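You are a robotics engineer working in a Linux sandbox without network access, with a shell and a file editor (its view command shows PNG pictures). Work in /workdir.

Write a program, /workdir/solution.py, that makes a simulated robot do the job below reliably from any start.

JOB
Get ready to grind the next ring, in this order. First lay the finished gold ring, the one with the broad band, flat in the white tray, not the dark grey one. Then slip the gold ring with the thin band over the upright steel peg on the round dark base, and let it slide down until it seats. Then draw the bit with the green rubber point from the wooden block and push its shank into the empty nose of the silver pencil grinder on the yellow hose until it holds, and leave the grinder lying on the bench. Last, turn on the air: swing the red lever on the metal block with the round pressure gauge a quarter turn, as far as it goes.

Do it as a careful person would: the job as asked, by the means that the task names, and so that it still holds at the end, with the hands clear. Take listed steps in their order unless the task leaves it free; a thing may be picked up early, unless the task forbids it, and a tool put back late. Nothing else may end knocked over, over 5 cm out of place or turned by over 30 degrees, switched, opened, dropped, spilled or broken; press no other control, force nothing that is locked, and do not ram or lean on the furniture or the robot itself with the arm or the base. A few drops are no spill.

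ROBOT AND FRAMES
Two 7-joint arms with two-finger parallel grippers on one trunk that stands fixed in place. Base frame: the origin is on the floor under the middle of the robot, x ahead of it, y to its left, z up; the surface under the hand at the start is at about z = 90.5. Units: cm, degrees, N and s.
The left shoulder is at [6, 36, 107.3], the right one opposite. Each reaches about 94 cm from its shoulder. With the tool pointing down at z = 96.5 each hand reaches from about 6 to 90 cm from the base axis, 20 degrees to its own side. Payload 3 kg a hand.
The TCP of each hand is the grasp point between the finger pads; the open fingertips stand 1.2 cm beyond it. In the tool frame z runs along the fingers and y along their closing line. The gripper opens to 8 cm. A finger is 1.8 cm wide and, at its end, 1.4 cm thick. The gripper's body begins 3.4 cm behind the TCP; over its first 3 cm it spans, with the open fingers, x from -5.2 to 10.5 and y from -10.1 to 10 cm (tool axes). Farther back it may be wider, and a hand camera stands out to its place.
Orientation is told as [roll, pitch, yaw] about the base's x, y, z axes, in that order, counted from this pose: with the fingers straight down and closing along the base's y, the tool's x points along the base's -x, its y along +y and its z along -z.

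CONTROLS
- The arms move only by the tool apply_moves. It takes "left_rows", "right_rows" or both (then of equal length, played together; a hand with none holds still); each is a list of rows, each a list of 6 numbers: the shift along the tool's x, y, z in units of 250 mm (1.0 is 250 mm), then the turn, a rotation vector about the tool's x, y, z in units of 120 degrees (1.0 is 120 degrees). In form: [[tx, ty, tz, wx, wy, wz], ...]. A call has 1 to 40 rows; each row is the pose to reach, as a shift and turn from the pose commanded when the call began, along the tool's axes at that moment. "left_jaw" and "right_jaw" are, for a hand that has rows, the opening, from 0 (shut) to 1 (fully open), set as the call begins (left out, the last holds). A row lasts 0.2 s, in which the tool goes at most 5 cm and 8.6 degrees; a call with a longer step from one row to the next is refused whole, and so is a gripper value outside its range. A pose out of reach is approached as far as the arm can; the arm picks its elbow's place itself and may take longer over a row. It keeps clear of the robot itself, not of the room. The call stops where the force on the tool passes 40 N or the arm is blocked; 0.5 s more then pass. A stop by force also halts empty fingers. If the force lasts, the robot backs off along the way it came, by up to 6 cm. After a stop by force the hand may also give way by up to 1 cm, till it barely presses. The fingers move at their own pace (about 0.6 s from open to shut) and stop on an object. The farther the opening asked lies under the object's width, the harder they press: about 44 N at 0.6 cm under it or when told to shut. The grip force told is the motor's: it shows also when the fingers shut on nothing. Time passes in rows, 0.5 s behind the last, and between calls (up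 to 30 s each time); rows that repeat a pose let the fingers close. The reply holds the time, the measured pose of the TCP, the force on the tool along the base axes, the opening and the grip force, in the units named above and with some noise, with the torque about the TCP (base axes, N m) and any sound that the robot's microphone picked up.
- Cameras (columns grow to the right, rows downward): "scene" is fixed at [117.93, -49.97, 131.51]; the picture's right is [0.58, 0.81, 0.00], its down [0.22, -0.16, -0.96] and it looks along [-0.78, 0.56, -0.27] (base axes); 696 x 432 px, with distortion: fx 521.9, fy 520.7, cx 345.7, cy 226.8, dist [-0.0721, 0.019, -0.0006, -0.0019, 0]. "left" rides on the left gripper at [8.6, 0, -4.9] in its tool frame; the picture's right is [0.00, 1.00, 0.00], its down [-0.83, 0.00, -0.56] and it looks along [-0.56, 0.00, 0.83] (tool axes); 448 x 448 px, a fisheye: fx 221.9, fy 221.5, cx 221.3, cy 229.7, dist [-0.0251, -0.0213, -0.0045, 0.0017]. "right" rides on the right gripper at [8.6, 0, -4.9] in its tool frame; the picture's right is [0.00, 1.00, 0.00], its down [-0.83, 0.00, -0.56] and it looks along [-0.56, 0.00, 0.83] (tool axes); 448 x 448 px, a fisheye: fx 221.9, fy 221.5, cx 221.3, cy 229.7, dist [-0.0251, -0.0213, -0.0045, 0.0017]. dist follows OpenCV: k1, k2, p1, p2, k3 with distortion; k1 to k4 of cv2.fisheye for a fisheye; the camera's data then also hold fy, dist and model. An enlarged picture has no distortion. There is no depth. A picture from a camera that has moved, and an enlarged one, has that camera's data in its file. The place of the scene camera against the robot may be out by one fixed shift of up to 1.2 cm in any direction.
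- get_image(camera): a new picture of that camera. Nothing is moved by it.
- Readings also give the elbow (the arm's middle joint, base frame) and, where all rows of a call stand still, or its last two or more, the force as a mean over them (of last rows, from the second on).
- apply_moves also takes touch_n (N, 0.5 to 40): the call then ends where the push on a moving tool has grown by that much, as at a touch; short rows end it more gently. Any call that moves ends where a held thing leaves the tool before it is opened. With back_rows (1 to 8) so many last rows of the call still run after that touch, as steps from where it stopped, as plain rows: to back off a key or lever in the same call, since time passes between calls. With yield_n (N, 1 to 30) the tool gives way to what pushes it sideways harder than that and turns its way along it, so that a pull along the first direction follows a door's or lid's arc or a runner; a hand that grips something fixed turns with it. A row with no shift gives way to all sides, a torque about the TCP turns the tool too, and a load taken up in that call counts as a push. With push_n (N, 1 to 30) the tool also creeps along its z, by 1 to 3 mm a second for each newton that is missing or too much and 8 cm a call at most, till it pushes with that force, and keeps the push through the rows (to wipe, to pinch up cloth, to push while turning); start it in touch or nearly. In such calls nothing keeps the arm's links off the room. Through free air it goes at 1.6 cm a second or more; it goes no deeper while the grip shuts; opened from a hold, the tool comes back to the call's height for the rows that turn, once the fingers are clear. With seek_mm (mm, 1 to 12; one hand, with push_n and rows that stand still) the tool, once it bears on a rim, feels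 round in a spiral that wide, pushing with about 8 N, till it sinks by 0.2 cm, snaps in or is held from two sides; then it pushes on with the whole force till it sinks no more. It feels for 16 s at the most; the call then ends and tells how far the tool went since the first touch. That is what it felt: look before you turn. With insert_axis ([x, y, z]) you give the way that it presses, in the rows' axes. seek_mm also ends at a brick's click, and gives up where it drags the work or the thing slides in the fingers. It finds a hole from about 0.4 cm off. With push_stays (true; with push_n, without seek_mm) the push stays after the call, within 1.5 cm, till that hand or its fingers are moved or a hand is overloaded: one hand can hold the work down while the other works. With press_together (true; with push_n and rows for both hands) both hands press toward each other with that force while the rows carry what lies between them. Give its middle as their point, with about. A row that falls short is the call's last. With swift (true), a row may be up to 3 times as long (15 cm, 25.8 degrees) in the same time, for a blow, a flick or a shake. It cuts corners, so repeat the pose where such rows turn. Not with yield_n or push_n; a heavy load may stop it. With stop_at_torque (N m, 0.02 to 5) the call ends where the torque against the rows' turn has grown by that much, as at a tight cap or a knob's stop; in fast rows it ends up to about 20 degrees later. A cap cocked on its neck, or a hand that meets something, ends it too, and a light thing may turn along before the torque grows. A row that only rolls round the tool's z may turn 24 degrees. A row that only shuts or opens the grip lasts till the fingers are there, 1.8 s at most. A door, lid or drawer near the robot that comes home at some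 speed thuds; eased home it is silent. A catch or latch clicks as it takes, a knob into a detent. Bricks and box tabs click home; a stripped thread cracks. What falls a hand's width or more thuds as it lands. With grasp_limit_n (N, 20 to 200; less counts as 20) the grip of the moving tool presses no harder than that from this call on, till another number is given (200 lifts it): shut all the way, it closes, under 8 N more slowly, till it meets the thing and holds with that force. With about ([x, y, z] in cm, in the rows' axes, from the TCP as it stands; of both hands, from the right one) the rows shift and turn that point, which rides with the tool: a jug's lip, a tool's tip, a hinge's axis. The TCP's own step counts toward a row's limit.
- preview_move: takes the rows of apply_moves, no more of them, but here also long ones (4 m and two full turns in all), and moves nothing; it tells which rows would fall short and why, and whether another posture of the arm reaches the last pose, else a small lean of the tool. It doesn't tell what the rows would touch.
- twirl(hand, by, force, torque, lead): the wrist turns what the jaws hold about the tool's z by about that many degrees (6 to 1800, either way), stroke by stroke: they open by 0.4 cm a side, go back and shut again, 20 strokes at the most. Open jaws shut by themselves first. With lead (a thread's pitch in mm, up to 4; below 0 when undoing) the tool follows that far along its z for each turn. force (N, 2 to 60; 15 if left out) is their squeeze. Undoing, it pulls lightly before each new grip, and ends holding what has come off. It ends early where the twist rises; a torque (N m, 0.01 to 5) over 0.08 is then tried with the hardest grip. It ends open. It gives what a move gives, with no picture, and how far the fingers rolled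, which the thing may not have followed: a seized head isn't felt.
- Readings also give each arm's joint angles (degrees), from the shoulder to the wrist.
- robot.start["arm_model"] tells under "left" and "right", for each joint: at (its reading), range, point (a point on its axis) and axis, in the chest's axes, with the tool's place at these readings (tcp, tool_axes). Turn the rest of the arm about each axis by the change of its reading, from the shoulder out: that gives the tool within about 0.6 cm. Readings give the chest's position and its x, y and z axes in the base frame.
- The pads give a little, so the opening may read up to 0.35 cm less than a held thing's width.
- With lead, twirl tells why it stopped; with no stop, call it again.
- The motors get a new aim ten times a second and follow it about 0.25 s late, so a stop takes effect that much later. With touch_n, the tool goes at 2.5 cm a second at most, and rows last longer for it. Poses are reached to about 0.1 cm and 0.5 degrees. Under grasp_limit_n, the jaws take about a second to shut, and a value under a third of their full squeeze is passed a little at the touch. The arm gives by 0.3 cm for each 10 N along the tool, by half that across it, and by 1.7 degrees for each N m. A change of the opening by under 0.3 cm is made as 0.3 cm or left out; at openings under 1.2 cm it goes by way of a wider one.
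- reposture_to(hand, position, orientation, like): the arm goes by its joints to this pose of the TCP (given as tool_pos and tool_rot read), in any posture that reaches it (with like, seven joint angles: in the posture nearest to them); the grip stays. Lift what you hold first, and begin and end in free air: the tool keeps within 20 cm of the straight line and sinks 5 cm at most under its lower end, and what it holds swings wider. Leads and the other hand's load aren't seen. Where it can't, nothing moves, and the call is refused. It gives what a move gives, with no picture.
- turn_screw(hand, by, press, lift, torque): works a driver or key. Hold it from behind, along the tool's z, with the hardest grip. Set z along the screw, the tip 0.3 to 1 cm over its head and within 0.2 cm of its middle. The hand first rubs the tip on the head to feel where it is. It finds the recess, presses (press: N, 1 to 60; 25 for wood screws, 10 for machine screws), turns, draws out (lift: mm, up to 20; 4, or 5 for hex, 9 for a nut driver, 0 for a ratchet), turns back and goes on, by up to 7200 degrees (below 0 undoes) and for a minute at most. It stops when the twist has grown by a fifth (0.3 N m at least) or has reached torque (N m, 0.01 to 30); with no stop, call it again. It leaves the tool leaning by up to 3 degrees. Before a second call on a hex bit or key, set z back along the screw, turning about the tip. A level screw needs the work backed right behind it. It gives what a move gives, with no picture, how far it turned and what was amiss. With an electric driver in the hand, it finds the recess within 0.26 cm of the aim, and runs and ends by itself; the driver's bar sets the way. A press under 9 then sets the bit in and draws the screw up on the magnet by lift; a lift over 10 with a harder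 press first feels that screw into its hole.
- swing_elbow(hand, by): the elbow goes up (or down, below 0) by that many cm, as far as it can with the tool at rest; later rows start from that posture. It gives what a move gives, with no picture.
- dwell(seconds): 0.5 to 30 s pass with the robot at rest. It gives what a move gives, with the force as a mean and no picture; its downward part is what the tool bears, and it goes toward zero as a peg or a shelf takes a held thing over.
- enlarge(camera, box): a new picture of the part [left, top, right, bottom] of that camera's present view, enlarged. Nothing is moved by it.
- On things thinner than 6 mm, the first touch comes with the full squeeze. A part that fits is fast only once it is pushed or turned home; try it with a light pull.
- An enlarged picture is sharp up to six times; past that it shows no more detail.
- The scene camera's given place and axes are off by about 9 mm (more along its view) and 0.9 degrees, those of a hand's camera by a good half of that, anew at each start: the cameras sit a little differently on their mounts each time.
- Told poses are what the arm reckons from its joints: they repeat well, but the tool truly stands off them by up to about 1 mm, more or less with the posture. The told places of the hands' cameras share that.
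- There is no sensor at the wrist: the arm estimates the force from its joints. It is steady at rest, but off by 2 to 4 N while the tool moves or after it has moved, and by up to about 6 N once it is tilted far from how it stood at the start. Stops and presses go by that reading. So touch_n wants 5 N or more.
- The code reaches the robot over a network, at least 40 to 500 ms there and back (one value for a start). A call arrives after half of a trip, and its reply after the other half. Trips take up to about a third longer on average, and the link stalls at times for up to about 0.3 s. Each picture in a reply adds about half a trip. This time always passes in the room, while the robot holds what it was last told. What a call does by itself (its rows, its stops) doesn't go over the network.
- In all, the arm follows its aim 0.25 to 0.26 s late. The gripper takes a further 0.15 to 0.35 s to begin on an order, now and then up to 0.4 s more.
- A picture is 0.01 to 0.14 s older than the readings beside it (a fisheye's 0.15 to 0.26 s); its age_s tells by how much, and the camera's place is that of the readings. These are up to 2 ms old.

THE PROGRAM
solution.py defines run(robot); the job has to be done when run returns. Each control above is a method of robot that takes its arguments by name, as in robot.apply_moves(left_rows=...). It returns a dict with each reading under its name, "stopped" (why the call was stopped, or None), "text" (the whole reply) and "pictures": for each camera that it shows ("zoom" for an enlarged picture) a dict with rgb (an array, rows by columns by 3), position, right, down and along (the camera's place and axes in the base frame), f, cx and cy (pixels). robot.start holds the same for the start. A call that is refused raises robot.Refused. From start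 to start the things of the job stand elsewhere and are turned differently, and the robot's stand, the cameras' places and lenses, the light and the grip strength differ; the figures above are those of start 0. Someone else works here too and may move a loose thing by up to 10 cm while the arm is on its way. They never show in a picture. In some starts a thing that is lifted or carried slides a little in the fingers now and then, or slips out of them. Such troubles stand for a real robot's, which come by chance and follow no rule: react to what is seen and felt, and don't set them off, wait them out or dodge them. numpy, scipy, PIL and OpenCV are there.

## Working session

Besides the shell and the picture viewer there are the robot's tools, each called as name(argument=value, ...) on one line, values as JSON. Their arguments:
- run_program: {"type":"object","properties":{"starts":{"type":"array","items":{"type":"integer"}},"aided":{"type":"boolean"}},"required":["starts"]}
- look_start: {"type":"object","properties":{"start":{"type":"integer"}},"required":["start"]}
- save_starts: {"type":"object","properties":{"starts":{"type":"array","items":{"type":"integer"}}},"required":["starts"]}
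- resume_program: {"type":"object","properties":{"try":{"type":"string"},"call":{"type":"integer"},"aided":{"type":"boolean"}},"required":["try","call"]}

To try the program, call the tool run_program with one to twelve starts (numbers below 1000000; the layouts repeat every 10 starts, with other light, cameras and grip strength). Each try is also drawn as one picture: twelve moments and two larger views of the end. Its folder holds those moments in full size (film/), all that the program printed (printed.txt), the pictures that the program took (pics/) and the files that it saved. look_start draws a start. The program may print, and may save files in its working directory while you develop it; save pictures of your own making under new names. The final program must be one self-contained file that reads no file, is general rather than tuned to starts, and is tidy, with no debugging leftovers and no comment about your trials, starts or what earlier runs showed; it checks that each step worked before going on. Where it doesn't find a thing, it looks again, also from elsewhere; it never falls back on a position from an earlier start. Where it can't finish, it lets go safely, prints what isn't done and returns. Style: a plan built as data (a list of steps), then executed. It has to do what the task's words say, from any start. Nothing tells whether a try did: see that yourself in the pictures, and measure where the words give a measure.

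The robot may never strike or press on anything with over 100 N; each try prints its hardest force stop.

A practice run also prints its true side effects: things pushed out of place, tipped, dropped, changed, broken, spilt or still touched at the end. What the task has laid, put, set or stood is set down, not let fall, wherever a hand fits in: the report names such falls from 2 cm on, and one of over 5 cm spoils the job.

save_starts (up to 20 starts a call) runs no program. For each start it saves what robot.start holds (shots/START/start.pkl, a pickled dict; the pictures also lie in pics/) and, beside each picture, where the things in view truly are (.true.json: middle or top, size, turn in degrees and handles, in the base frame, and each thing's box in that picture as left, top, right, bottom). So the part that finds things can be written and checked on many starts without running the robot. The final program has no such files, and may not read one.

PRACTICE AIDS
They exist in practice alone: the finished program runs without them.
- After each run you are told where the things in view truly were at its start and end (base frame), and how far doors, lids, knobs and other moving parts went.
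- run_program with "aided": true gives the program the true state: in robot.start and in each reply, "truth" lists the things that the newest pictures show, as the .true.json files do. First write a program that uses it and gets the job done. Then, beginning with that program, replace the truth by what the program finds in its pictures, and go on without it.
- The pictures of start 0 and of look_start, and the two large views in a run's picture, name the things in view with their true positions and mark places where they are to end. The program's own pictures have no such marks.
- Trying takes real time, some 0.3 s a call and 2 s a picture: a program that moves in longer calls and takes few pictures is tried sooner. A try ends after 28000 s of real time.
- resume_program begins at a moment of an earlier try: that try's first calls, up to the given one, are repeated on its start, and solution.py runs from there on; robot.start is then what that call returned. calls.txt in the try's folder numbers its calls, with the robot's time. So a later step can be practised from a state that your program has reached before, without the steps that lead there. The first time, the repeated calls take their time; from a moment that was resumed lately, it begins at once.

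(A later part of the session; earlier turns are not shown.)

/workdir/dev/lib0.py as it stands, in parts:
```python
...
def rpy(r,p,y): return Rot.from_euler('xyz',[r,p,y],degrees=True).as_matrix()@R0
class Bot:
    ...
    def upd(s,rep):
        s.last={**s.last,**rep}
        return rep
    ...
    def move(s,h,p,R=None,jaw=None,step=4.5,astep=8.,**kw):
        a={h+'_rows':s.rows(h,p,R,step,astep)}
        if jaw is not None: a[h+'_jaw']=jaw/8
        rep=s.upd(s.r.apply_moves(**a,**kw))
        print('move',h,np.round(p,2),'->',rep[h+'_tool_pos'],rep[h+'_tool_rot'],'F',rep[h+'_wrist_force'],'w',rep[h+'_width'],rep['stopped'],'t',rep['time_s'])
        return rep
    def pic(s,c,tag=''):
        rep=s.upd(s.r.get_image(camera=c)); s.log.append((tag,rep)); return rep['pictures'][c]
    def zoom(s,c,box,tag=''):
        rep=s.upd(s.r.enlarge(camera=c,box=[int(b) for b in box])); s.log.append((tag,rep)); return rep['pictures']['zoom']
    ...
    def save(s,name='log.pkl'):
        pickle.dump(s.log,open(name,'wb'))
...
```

run_program(starts=[0], aided=true)

```text
start 0: the program ran to its end; ended at 32 s after 33 calls; force stops 0; side effects: none; picture: runs/003_start0/film.png
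truly, at the start (base frame, cm): broad cast ring middle [56.2, 8.3, 90.8], turned -55.0 degrees; white ring tray top [50.7, 46.3, 90.8], turned 179.0 degrees; rough ring middle [60.1, 21.9, 90.7], turned -97.0 degrees; steel ring peg top [48.2, -7.0, 94.4], turned 179.0 degrees; pencil air grinder middle [62.5, -5.2, 91.5], turned 79.0 degrees; red air cock middle [69.0, -28.8, 96.7], turned to 0.0 degrees (shut 0.0, open 90.0); steel ring peg middle [48.2, -7.0, 94.7], turned 179.0 degrees; knurled throttle collar middle [60.2, -5.1, 91.4], turned to 0.0 degrees (shut 0.0, open 90.0); wooden ring stick middle [66.8, 31.0, 91.6], turned 94.0 degrees; yellow grinder hose middle [71.6, -17.0, 91.9]; cotton polishing mop middle [71.0, -45.6, 102.0], turned to 0.0 degrees (shut 0.0, open 360.0); red rouge bar middle [75.0, 24.0, 91.6], turned 100.0 degrees
truly, at the end (base frame, cm): broad cast ring middle [56.2, 8.3, 90.8], turned -55.0 degrees; white ring tray top [50.7, 46.3, 90.8], turned 179.0 degrees; rough ring middle [60.1, 21.9, 90.7], turned -97.0 degrees; steel ring peg top [48.2, -7.0, 94.4], turned 179.0 degrees; pencil air grinder middle [62.5, -5.2, 91.5], turned 79.0 degrees; red air cock middle [69.0, -28.8, 96.7], turned to 0.0 degrees (shut 0.0, open 90.0); steel ring peg middle [48.2, -7.0, 94.7], turned 179.0 degrees; knurled throttle collar middle [60.2, -5.1, 91.4], turned to 0.0 degrees (shut 0.0, open 90.0); cotton polishing mop middle [71.0, -45.6, 102.0], turned to 0.0 degrees (shut 0.0, open 360.0); yellow grinder hose middle [71.6, -17.0, 91.9]; blow gun trigger middle [67.2, 3.7, 91.4], turned to -0.0 degrees (shut 0.0, open 14.0); blue blow gun middle [69.6, 6.5, 91.4], turned 90.0 degrees; blue blow gun hose middle [76.8, -4.8, 91.0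]; green rubber point middle [81.1, 9.1, 93.6], turned 90.0 degrees; wooden bit block middle [81.0, 12.0, 91.5], turned 90.0 degrees; white felt bob middle [81.0, 15.0, 93.5], turned 90.0 degrees
truly, parts that move: red air cock turns from 0 (shut) to 90 (open) degrees: 0 at the start, 0 to 0 on the way, 0 at the end; knurled throttle collar turns from 0 (shut) to 90 (open) degrees: 0 at the start, 0 to 0 on the way, 0 at the end; cotton polishing mop turns from 0 (shut) to 360 (open) degrees: 0 at the start, 0 to 0 on the way, 0 at the end; blow gun trigger turns from 0 (shut) to 14 (open) degrees: -0 at the start, -0 to -0 on the way, -0 at the end; vice jaw slides from 0 (shut) to 80 (open) mm: -0 at the start, -0 to -0 on the way, -0 at the end; blue cleaner button slides from 0 (shut) to 2 (open) mm: -0 at the start, -0 to -0 on the way, -0 at the end
'top': [50.7, 46.3, 90.8], 'size': [11.6, 7.6], 'yaw': 179.0}, {'name': 'rough ring', 'centre': [60.1, 21.9, 90.7], 'size': [2.1, 1.9, 0.4], 'yaw': -97.0, 'tilt': 0, 'foot_top_z': [90.5, 90.9]}, {'name': 'steel ring peg', 'top': [48.2, -7.0, 94.4], 'size': [2.2, 2.2], 'yaw': 179.0}, {'name': 'pencil air grinder', 'centre': [62.5, -5.2, 91.5], 'size': [1.6, 1.6, 15.0], 'yaw': 79.0, 'tilt': 88, 'foot_top_z': [90.3, 92.6]}, {'name': 'red air cock', 'centre': [69.0, -28.8, 96.7], 'handles': [[69.0, -30.2, 96.8]], 'moves': 'turns', 'axis': [0.0, 0.0, 1.0], 'pivot': [69.0, -27.0, 95.5], 'now': 0.0, 'shut_open': [0.0, 90.0]}, {'name': 'steel ring peg', 'centre': [48.2, -7.0, 94.7], 'size': [7.2, 7.2, 8.5], 'yaw': 179.0, 'tilt': 0, 'foot_top_z': [90.5, 99.0]}, {'name': 'knurled throttle collar', 'centre': [60.2, -5.1, 91.4], 'handles': [[60.2, -5.1, 91.4]], 'moves': 'turns', 'axis': [1.0, -0.04, 0.03], 'pivot': [55.0, -4.9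, 91.2], 'now': 0.0, 'shut_open': [0.0, 90.0]}, {'name': 'cotton polishing mop', 'centre': [71.0, -45.6, 102.0], 'moves': 'turns', 'axis': [0.0, -1.0, 0.0], 'pivot': [71.0, -45.5, 102.0], 'now': 0.0, 'shut_open': [0.0, 360.0]}, {'name': 'yellow grinder hose', 'centre': [71.6, -17.0, 91.9], 'corners': [[53.3, -10.9, 90.8], [77.5, -25.4, 92.1], [81.7, -9.9, 91.1], [53.7, -5.1, 91.1]], 'top_z': 96.2}, {'name': 'blow gun trigger', 'centre': [67.2, 3.7, 91.4], 'handles': [[66.8, 2.4, 91.4]], 'moves': 'turns', 'axis': [0.0, 0.0, 1.0], 'pivot': [67.8, 6.3, 91.4], 'now': -0.0, 'shut_open': [0.0, 14.0]}, {'name': 'blue blow gun', 'centre': [69.6, 6.5, 91.4], 'size': [17.4, 4.1, 1.8], 'yaw': 90.0, 'tilt': 0, 'foot_top_z': [90.5, 92.3]}, {'name': 'blue blow gun hose', 'centre': [76.8, -4.8, 91.0], 'corners': [[69.4, -2.9, 91.4], [69.0, -17.7, 92.3], [85.4, 0.1, 90.8], [81.0, 4.9, 90.8]], 'top_z': 92.4}, {'name': 'green rubber point', 'centre': [81.1, 9.1, 93.6], 'size': [0.6, 0.6, 4.1], 'yaw': 90.0, 'tilt': 4, 'foot_top_z': [91.5, 95.6]}, {'name': 'wooden bit block', 'centre': [81.0, 12.0, 91.5], 'size': [9.0, 4.0, 2.0], 'yaw': 90.0, 'tilt': 0, 'foot_top_z': [90.5, 92.5]}, {'name': 'white felt bob', 'centre': [81.0, 15.0, 93.5], 'size': [1.0, 1.0, 4.0], 'yaw': 90.0, 'tilt': 0, 'foot_top_z': [91.5, 95.5]}]
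{'position': array([117.93, -49.97, 131.51]), 'right': array([0.5844, 0.8115, 0.    ]), 'down': array([ 0.219 , -0.1577, -0.9629]), 'along': array([-0.7813,  0.5627, -0.2699]), 'f': 3082.4, 'cx': -435.6, 'cy': -268.6, 'age_s': 0.088, 'rgb': (434, 696, 3)}
```

```bash
cd /workdir; ls runs/003_start0 runs/003_start0/pics runs/003_start0/film; cut -c1-400 runs/003_start0/printed.txt; cat runs/003_start0/calls.txt | cut -c1-200 | head -40
```

```text
runs/003_start0:
calls.txt
film
film.png
log.pkl
pics
printed.txt
solution.py

runs/003_start0/film:
00_0s.png
01_7s.png
02_7s.png
03_12s.png
04_12s.png
05_19s.png
06_19s.png
07_25s.png
08_25s.png
09_30s.png
10_30s.png
11_32s.png

runs/003_start0/pics:
000_left.json
000_left.png
000_right.json
000_right.png
000_scene.json
000_scene.png
002_right.json
002_right.png
003_zoom.json
003_zoom.png
004_zoom.json
004_zoom.png
008_right.json
008_right.png
009_zoom.json
009_zoom.png
011_left.json
011_left.png
012_zoom.json
012_zoom.png
013_zoom.json
013_zoom.png
017_left.json
017_left.png
018_zoom.json
018_zoom.png
022_left.json
022_left.png
023_zoom.json
023_zoom.png
025_left.json
025_left.png
026_zoom.json
026_zoom.png
030_left.json
030_left.png
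031_zoom.json
031_zoom.png
033_zoom.json
033_zoom.png
034_zoom.json
034_zoom.png
035_zoom.json
035_zoom.png
036_zoom.json
036_zoom.png
037_zoom.json
037_zoom.png
038_zoom.json
038_zoom.png
dict_keys(['stopped', 'text', 'time_s', 'left_tool_pos', 'left_tool_rot', 'left_wrist_force', 'left_wrist_torque', 'left_width', 'left_gripper_force', 'left_joint angles', 'left_elbow', 'right_tool_pos', 'right_tool_rot', 'right_wrist_force', 'right_wrist_torque', 'right_width', 'right_gripper_force', 'right_joint angles', 'right_elbow', 'chest position', 'chest axes', 'truth', 'pictures', 'arm_mo
[{'name': 'broad cast ring', 'centre': [56.2, 8.3, 90.8], 'size': [2.1, 1.9, 0.6], 'yaw': -55.0, 'tilt': 0, 'foot_top_z': [90.5, 91.1]}, {'name': 'white ring tray', 'top': [50.7, 46.3, 90.8], 'size': [11.6, 7.6], 'yaw': 179.0}, {'name': 'rough ring', 'centre': [60.1, 21.9, 90.7], 'size': [2.1, 1.9, 0.4], 'yaw': -97.0, 'tilt': 0, 'foot_top_z': [90.5, 90.9]}, {'name': 'steel ring peg', 'top': [48.2,
move right [ 66  -6 101] -> [65.93, -5.99, 101.05] [-0.1, 0.1, 0.0] F [0.6, 1.7, 0.6] w 7.99 None t 2.3
time_s: 2.3
left_tool_pos: [58.73, 26.59, 132.02]
left_tool_rot: [0.0, -0.1, 0.0]
left_wrist_force: [-1.8, -0.5, -0.1]
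left_wrist_torque: [0.07, -0.12, -0.03]
left_width: 7.99
left_gripper_force: 0.1
left_joint angles: [4.9, -0.5, 5.2, 82.1, 0.0, 98.3, 10.1]
left_elbow: [13.9, 34.59, 139.01]
right_tool_pos: [65.93, -5.99, 101.05]
right_tool_rot: [-0.1, 0.1, 0.0]
right_wrist_force: [0.6, 1.7, 0.6]
right_wrist_torque: [-0.04, 0.14, -0.04]
right_width: 7.99
right_gripper_force: 0.1
right_joint angles: [14.7, 25.0, 14.1, 93.8, -6.7, 62.1, 30.7]
right_elbow: [25.4, -28.79, 132.61]
right joints allow a turn about the tool's z of: [90.0, -260.0]
chest position: [-0.04, 0.01, 107.29]
chest axes: [[1.0, 0.0001, 0.0004], [-0.0001, 1.0, 0.0001], [-0.0004, -0.0001, 1.0]]
dict_keys(['stopped', 'text', 'time_s', 'left_tool_pos', 'left_tool_rot', 'left_wrist_force', 'left_wrist_torque', 'left_width', 'left_gripper_force', 'left_joint angles', 'left_elbow', 'right_tool_pos', 'right_tool_rot', 'right_wrist_force', 'right_wrist_torque', 'right_width', 'right_gripper_force', 'right_joint angles', 'right_elbow', "right joints allow a turn about the tool's z of", 'chest po
taken
1.32 times; it has an f, cx and cy of its own
{'position': array([ 57.49,  -6.04, 105.98]), 'right': array([-1.0e-04,  1.0e+00, -1.2e-03]), 'down': array([8.274e-01, 8.000e-04, 5.616e-01]), 'along': array([ 0.5616, -0.0009, -0.8274]), 'f': 291.9, 'cx': 190.9, 'cy': 363.2, 'age_s': 0.245, 'rgb': (448, 448, 3)}
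{'position': array([ 57.49,  -6.04, 105.98]), 'right': array([-2.0e-04,  1.0e+00, -1.2e-03]), 'down': array([0.8274, 0.0009, 0.5617]), 'along': array([ 0.5617, -0.0009, -0.8274]), 'f': 1195.7, 'cx': 179.5, 'cy': 119.1, 'age_s': 0.234, 'rgb': (448, 448, 3)}
move right [ 66  -6 112] -> [66.07, -6.02, 111.9] [0.0, 0.0, 0.0] F [1.8, 0.6, 0.1] w 7.99 None t 4.9
move right [ 64 -29 108] -> [63.97, -28.97, 108.04] [0.2, -0.1, 0.0] F [-0.3, -0.5, -0.4] w 7.99 None t 6.9
move left [ 79  12 102] -> [79.04, 12.03, 102.09] [0.0, 0.0, 0.0] F [-2.7, 1.0, 0.7] w 7.99 None t 11.0
move left [ 79  12 110] -> [78.96, 12.01, 109.97] [0.0, -0.1, 0.0] F [-2.1, -0.2, 0.8] w 7.99 None t 14.3
move left [ 76.   -5.2 103. ] -> [77.9, 6.85, 107.73] [0.1, -0.1, 0.0] F [-1.1, -1.1, 0.9] w 7.99 None t 15.5
move left [ 58.    8.3 110. ] -> [58.04, 8.25, 110.03] [0.0, 0.0, 0.0] F [-2.4, 0.3, -0.2] w 7.99 None t 19.4
move left [58.   8.3 99. ] -> [57.9, 8.37, 99.12] [0.0, -0.1, 0.0] F [-3.1, 2.6, 1.4] w 7.99 None t 21.6
move left [61.  21.9 99. ] -> [61.02, 21.92, 98.93] [-0.1, 0.0, -0.1] F [-2.5, 0.7, 1.8] w 7.99 None t 24.0
move left [ 50  10 110] -> [50.03, 9.99, 109.98] [0.1, -0.2, 0.1] F [-1.9, 1.6, 1.5] w 7.99 None t 26.6
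move left [ 52  -7 106] -> [52.0, -6.97, 106.0] [0.0, 0.0, 0.0] F [-1.7, 2.7, 0.7] w 7.99 None t 29.0
[{'name': 'broad cast ring', 'centre': [56.2, 8.3, 90.8], 'size': [2.1, 1.9, 0.6], 'yaw': -55.0, 'tilt': 0, 'foot_top_z': [90.5, 91.1]}, {'name': 'white ring tray', 'top': [50.7, 46.3, 90.8], 'size': [11.6, 7.6], 'yaw': 179.0}, {'name': 'rough ring', 'centre': [60.1, 21.9, 90.7], 'size': [2.1, 1.9, 0.4], 'yaw': -97.0, 'tilt': 0, 'foot_top_z': [90.5, 90.9]}, {'name': 'steel ring peg', 'top': [48.2,
{'position': array([117.93, -49.97, 131.51]), 'right': array([0.5844, 0.8115, 0.    ]), 'down': array([ 0.219 , -0.1577, -0.9629]), 'along': array([-0.7813,  0.5627, -0.2699]), 'f': 3082.4, 'cx': -435.6, 'cy': -268.6, 'age_s': 0.088, 'rgb': (434, 696, 3)}
1 2.3 s apply_moves
2 2.5 s get_image
3 3.0 s enlarge
4 3.4 s enlarge
5 4.9 s apply_moves
6 6.9 s apply_moves
7 7.1 s get_image
8 7.5 s enlarge
9 11.0 s apply_moves
10 11.3 s get_image
11 11.7 s enlarge
12 12.1 s enlarge
13 14.3 s apply_moves
14 15.5 s apply_moves
15 15.8 s get_image
16 16.1 s enlarge
17 19.4 s apply_moves
18 21.6 s apply_moves
19 21.9 s get_image
20 22.3 s enlarge
21 24.0 s apply_moves
22 24.3 s get_image
23 24.7 s enlarge
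24 26.6 s apply_moves
25 29.0 s apply_moves
26 29.2 s get_image
27 29.7 s enlarge
28 30.1 s enlarge
29 30.5 s enlarge
30 30.9 s enlarge
31 31.3 s enlarge
32 31.7 s enlarge
33 32.1 s enlarge
```

```bash
cd /workdir; cat > dev/mont.py <<'E'
import sys, cv2, numpy as np, glob, os
def mont(files,out,cols=4,size=448):
    ims=[]
    for f in files:
        im=cv2.imread(f); s=size/max(im.shape[:2]); im=cv2.resize(im,None,fx=s,fy=s,interpolation=cv2.INTER_AREA if s<1 else cv2.INTER_CUBIC) if s!=1 else im
        im=cv2.copyMakeBorder(im,0,size-im.shape[0],0,size-im.shape[1],0)
        cv2.putText(im,os.path.basename(f)[:-4],(3,13),0,0.45,(0,255,255),1); ims.append(im)
    while len(ims)%cols: ims.append(np.zeros_like(ims[0]))
    cv2.imwrite(out,np.vstack([np.hstack(ims[i:i+cols]) for i in range(0,len(ims),cols)]))
if __name__=='__main__':
    mont(sys.argv[4:],sys.argv[1],int(sys.argv[2]),int(sys.argv[3]))
E
P=runs/003_start0/pics; python3 dev/mont.py v/a.png 4 448 $P/00[2-9]*.png $P/01[1-3]*.png; python3 dev/mont.py v/b.png 4 448 $P/01[78]*.png $P/02*.png $P/03[01]*.png;  python3 dev/mont.py v/c.png 3 560 $P/03[3-8]*.png
```

```text
(no output)
```

View /workdir/v/a.png

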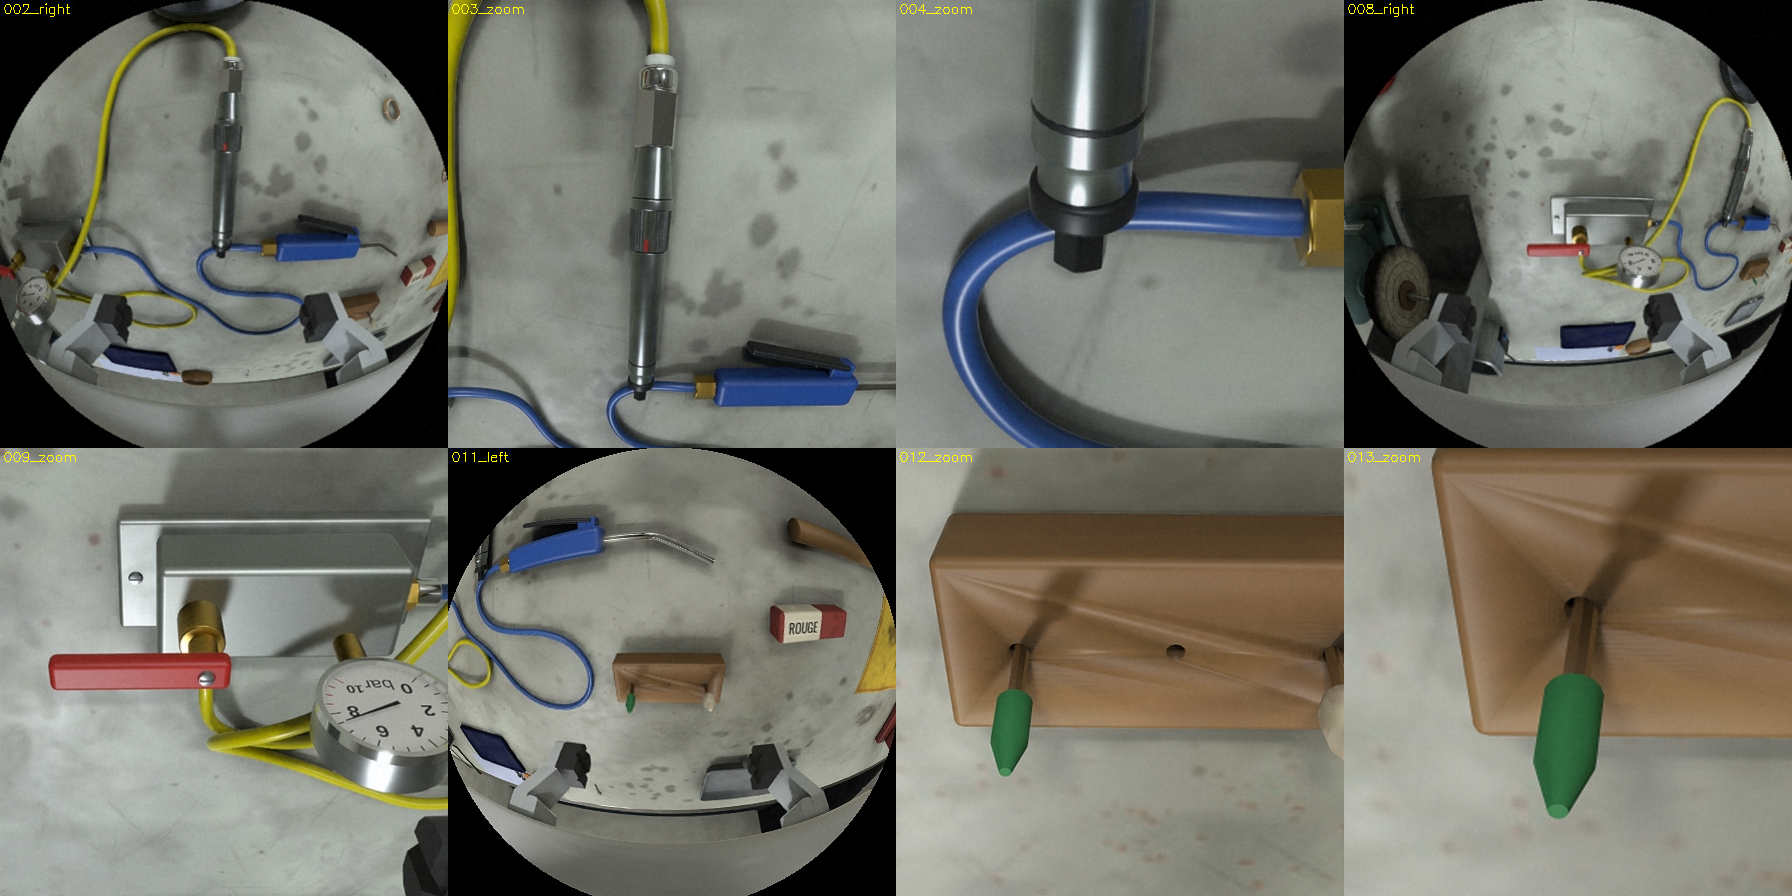

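View /workdir/v/b.png

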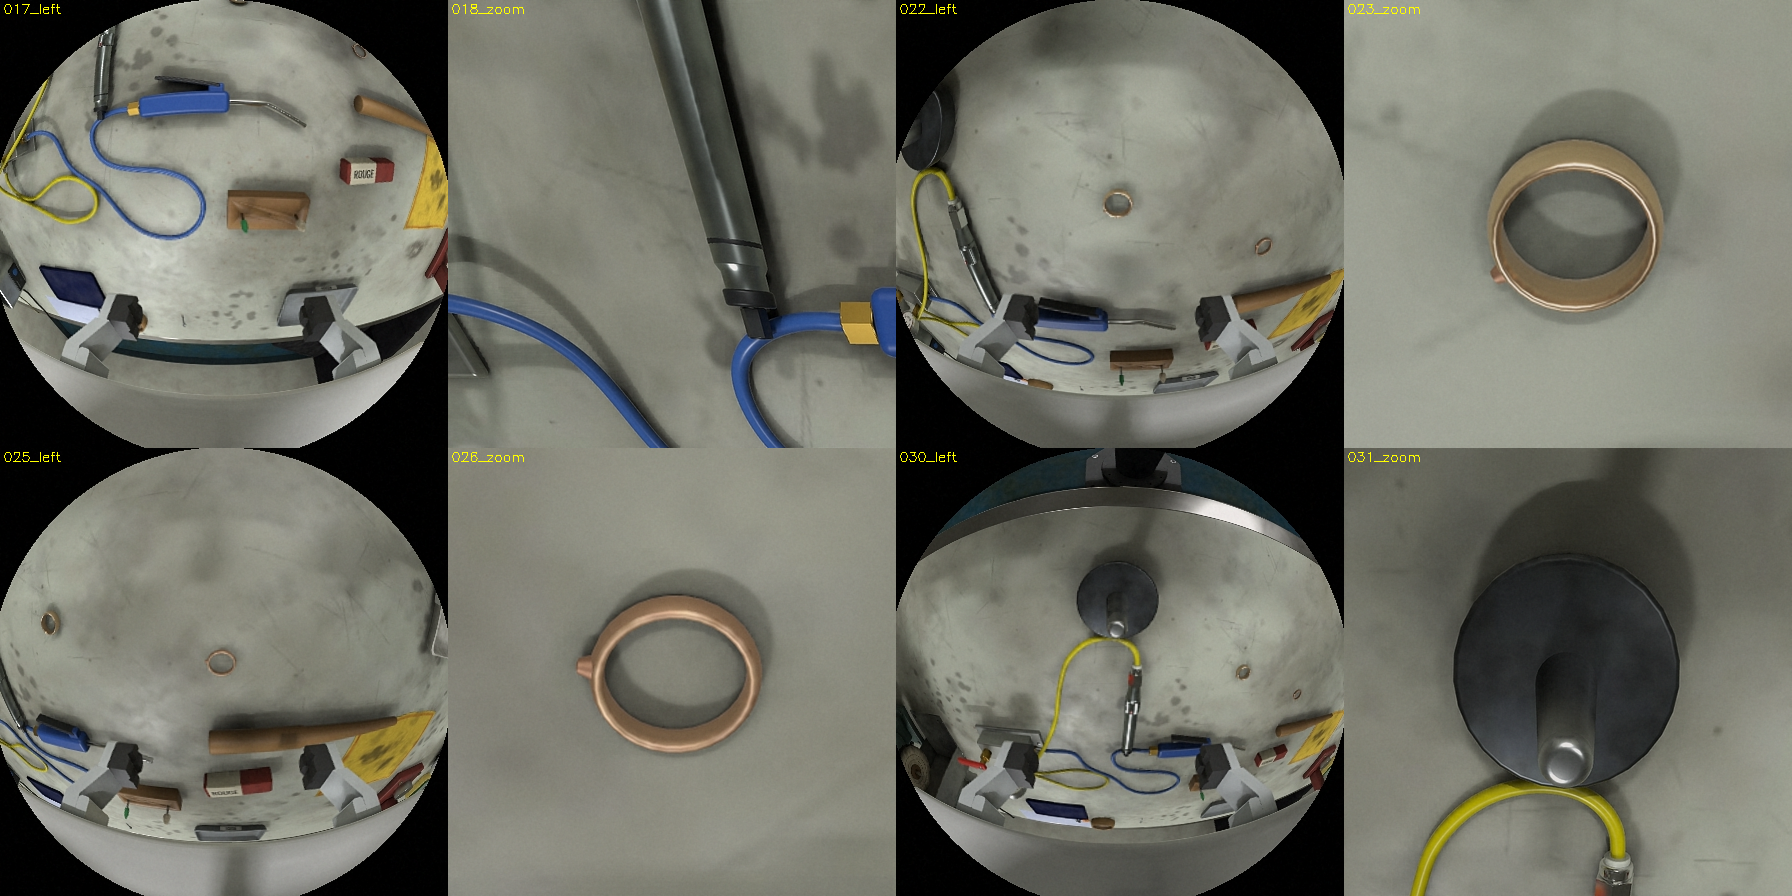

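View /workdir/v/c.png

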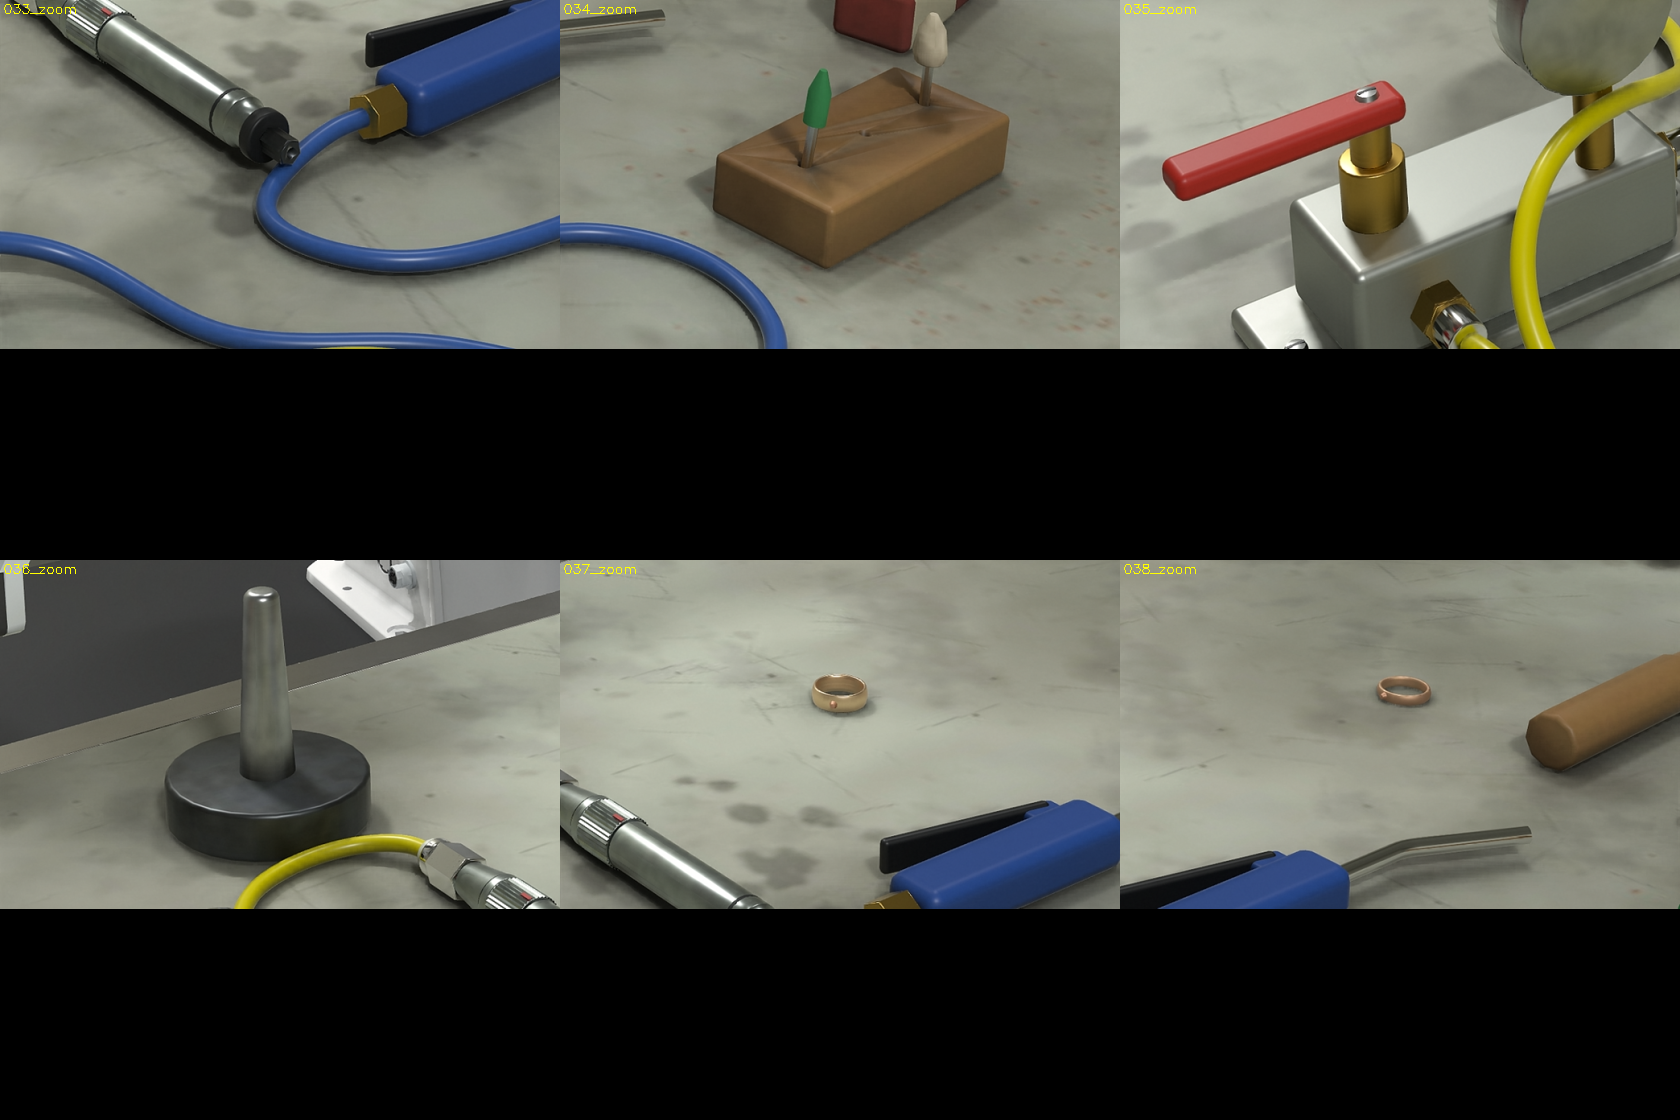

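```bash
cd /workdir; cat >> dev/lib0.py <<'E'
def rays(pic,uv):
    uv=np.atleast_2d(np.asarray(uv,float)); fy=pic.get('fy',pic['f'])
    a,b=(uv[:,0]-pic['cx'])/pic['f'],(uv[:,1]-pic['cy'])/fy
    if pic.get('model')=='fisheye':
        td=np.hypot(a,b); t=td.copy(); k=pic['dist']
        for _ in range(12): t=td/(1+k[0]*t**2+k[1]*t**4+k[2]*t**6+k[3]*t**8)
        s=np.sin(t)/np.maximum(td,1e-9); v=np.stack([a*s,b*s,np.cos(t)],-1)
    else:
        if pic.get('model')=='radial':
            p=cv2.undistortPoints(np.stack([a,b],-1)[:,None],np.eye(3),np.array(pic['dist']))[:,0]; a,b=p[:,0],p[:,1]
        v=np.stack([a,b,np.ones_like(a)],-1)
    v=v@np.array([pic['right'],pic['down'],pic['along']]); return v/np.linalg.norm(v,axis=1,keepdims=True)
def tri(obs):
    A=np.zeros((3,3));B=np.zeros(3)
    for o,d in obs: M=np.eye(3)-np.outer(d,d); A+=M;B+=M@o
    P=np.linalg.solve(A,B); return P,[round(float(np.linalg.norm(np.cross(P-o,d))),2) for o,d in obs]
E
python3 - <<'E'
import sys; sys.path.insert(0,'dev')
from lib0 import *
piv={0:(69,-27),1:(64,-22),2:(74,-27),3:(69,-22),4:(69,-32),5:(69,-27),6:(69,-27),7:(64,-27),8:(64,-32),9:(64,-27)}
S={s:pickle.load(open(f'shots/{s}/start.pkl','rb')) for s in range(10)}
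def T(*o):
    obs=[]
    for s,u,v in o:
        p=S[s]['pictures']['scene']; obs.append((p['position']-np.r_[piv[s],0],rays(p,[u,v])[0]))
    P,r=tri(obs); return P.round(1),r
for s in range(10): print(s,S[s]['pictures']['scene']['position'],S[s]['left_tool_pos'],S[s]['right_tool_pos'])
print('pivot top',T((0,255,379),(5,234,818-448),(8,112,312),(9,238,833-448)))
print('gauge top',T((0,298,339),(5,278,785-448),(8,139,296),(9,283,796-448),(3,516,780-448),(6,495,323)))
print('gauge ctr',T((0,298,358),(5,278,804-448),(8,138,311),(9,283,816-448),(3,516,797-448),(6,495,342)))
print('hood top corner +x+y',T((0,160,354),(5,108,765-448),(9,120,772-448),(1,40,642-448),(4,27,186)))
print('hood top corner -x+y',T((0,129,315),(5,106,746-448),(9,112,757-448),(1,57,630-448),(4,54,181)))
print('lamp shade rim',T((0,122,178),(5,72,620-448),(9,82,614-448),(2,365,68)))
print('press knob',T((3,406,574-448),(6,458,47),(4,662,301)))
E
```

```text
0 [117.93 -49.97 131.51] [58.8, 26.6, 131.98] [48.04, -19.34, 127.51]
1 [112.17  60.75 146.81] [59.37, 36.76, 127.98] [47.86, -7.66, 131.94]
2 [-4.0000e-02  8.0550e+01  1.3397e+02] [51.61, 25.34, 130.41] [62.74, -22.84, 127.98]
3 [ 25.8  -73.56 129.41] [46.26, 31.57, 122.24] [53.18, -19.31, 130.52]
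4 [125.75  60.28 140.14] [59.11, 28.14, 126.67] [57.68, -22.4, 131.3]
5 [124.92 -37.3  133.41] [54.82, 31.73, 123.98] [59.09, -17.2, 125.22]
6 [ 40.77 -77.76 140.73] [51.91, 17.21, 131.43] [49.62, -21.29, 131.51]
7 [124.04  28.72 145.19] [48.57, 29.78, 126.91] [46.52, -13.73, 132.05]
8 [129.28  24.21 129.07] [62.41, 27.93, 126.67] [55.79, -32.56, 123.61]
9 [120.16 -42.95 128.53] [54.56, 31.38, 132.46] [51.06, -11.68, 122.75]
pivot top (array([ 1.7,  0.1, 99.1]), [1.39, 1.37, 0.6, 1.08])
gauge top (array([  0.3,   5.8, 101.3]), [0.74, 1.39, 1.85, 1.28, 0.68, 0.89])
gauge ctr (array([ 0.5,  5.6, 98.9]), [0.7, 1.45, 1.94, 1.37, 0.63, 1.08])
hood top corner +x+y (array([  8.6, -12. , 111.5]), [1.98, 1.22, 1.02, 0.69, 1.65])
hood top corner -x+y (array([  3.9, -12.4, 111.9]), [1.73, 1.36, 1.64, 0.62, 1.06])
lamp shade rim (array([ 10.3, -13.3, 125. ]), [1.36, 1.24, 0.56, 0.49])
press knob (array([ 22.8,  91.3, 125. ]), [0.76, 0.39, 0.38])
```

```bash
cd /workdir; cat > dev/e2.py <<'E'
def run(robot):
    b=Bot(robot)
    def go(h,p,R):
        rows=b.rows(h,p,R); rows+=[rows[-1]]*2
        b.upd(robot.apply_moves(**{h+'_rows':rows}))
        print(h,p,b.last[h+'_tool_pos'],b.last[h+'_tool_rot'],b.last[h+'_joint angles'])
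    b.log.append(('start',robot.start))
    go('right',[45,-30,120],rpy(0,0,0))
    for p,o in [([48,42,108],(0,0,0)),([48,22,108],(0,0,0)),([48,2,108],(0,0,0)),([52,15,107],(0,0,-70)),([52,25,107],(0,0,70)),([52,20,106],(0,22,0)),([56,20,106],(0,-22,0)),([52,15,106],(-22,0,0)),([52,25,106],(22,0,0)),([68,15,108],(0,0,0))]:
        go('left',p,rpy(*o)); b.pic('left','cal')
    b.zoom('left',[50,270,200,420],'fing'); b.zoom('left',[250,270,400,420],'fing')
    b.move('left',[50,35,115],jaw=0); robot.dwell(seconds=1); b.pic('left','shut'); b.zoom('left',[170,280,270,380],'fing')
    for p,o in [([50,-10,108],(0,0,0)),([60,-12,108],(0,0,0)),([52,-15,107],(0,0,-60)),([52,-5,107],(0,0,70)),([52,-10,106],(0,22,0)),([56,-10,106],(0,-22,0)),([52,-15,106],(-22,0,0)),([52,-5,106],(22,0,0))]:
        go('right',p,rpy(*o)); b.pic('right','cal')
    b.zoom('right',[50,270,200,420],'fing'); b.zoom('right',[250,270,400,420],'fing')
    b.move('right',[50,-20,115],rpy(0,0,0),jaw=0); robot.dwell(seconds=1); b.pic('right','shut'); b.zoom('right',[170,280,270,380],'fing')
    b.save()
E
cat dev/lib0.py dev/e2.py > solution.py
```

```text
(no output)
```

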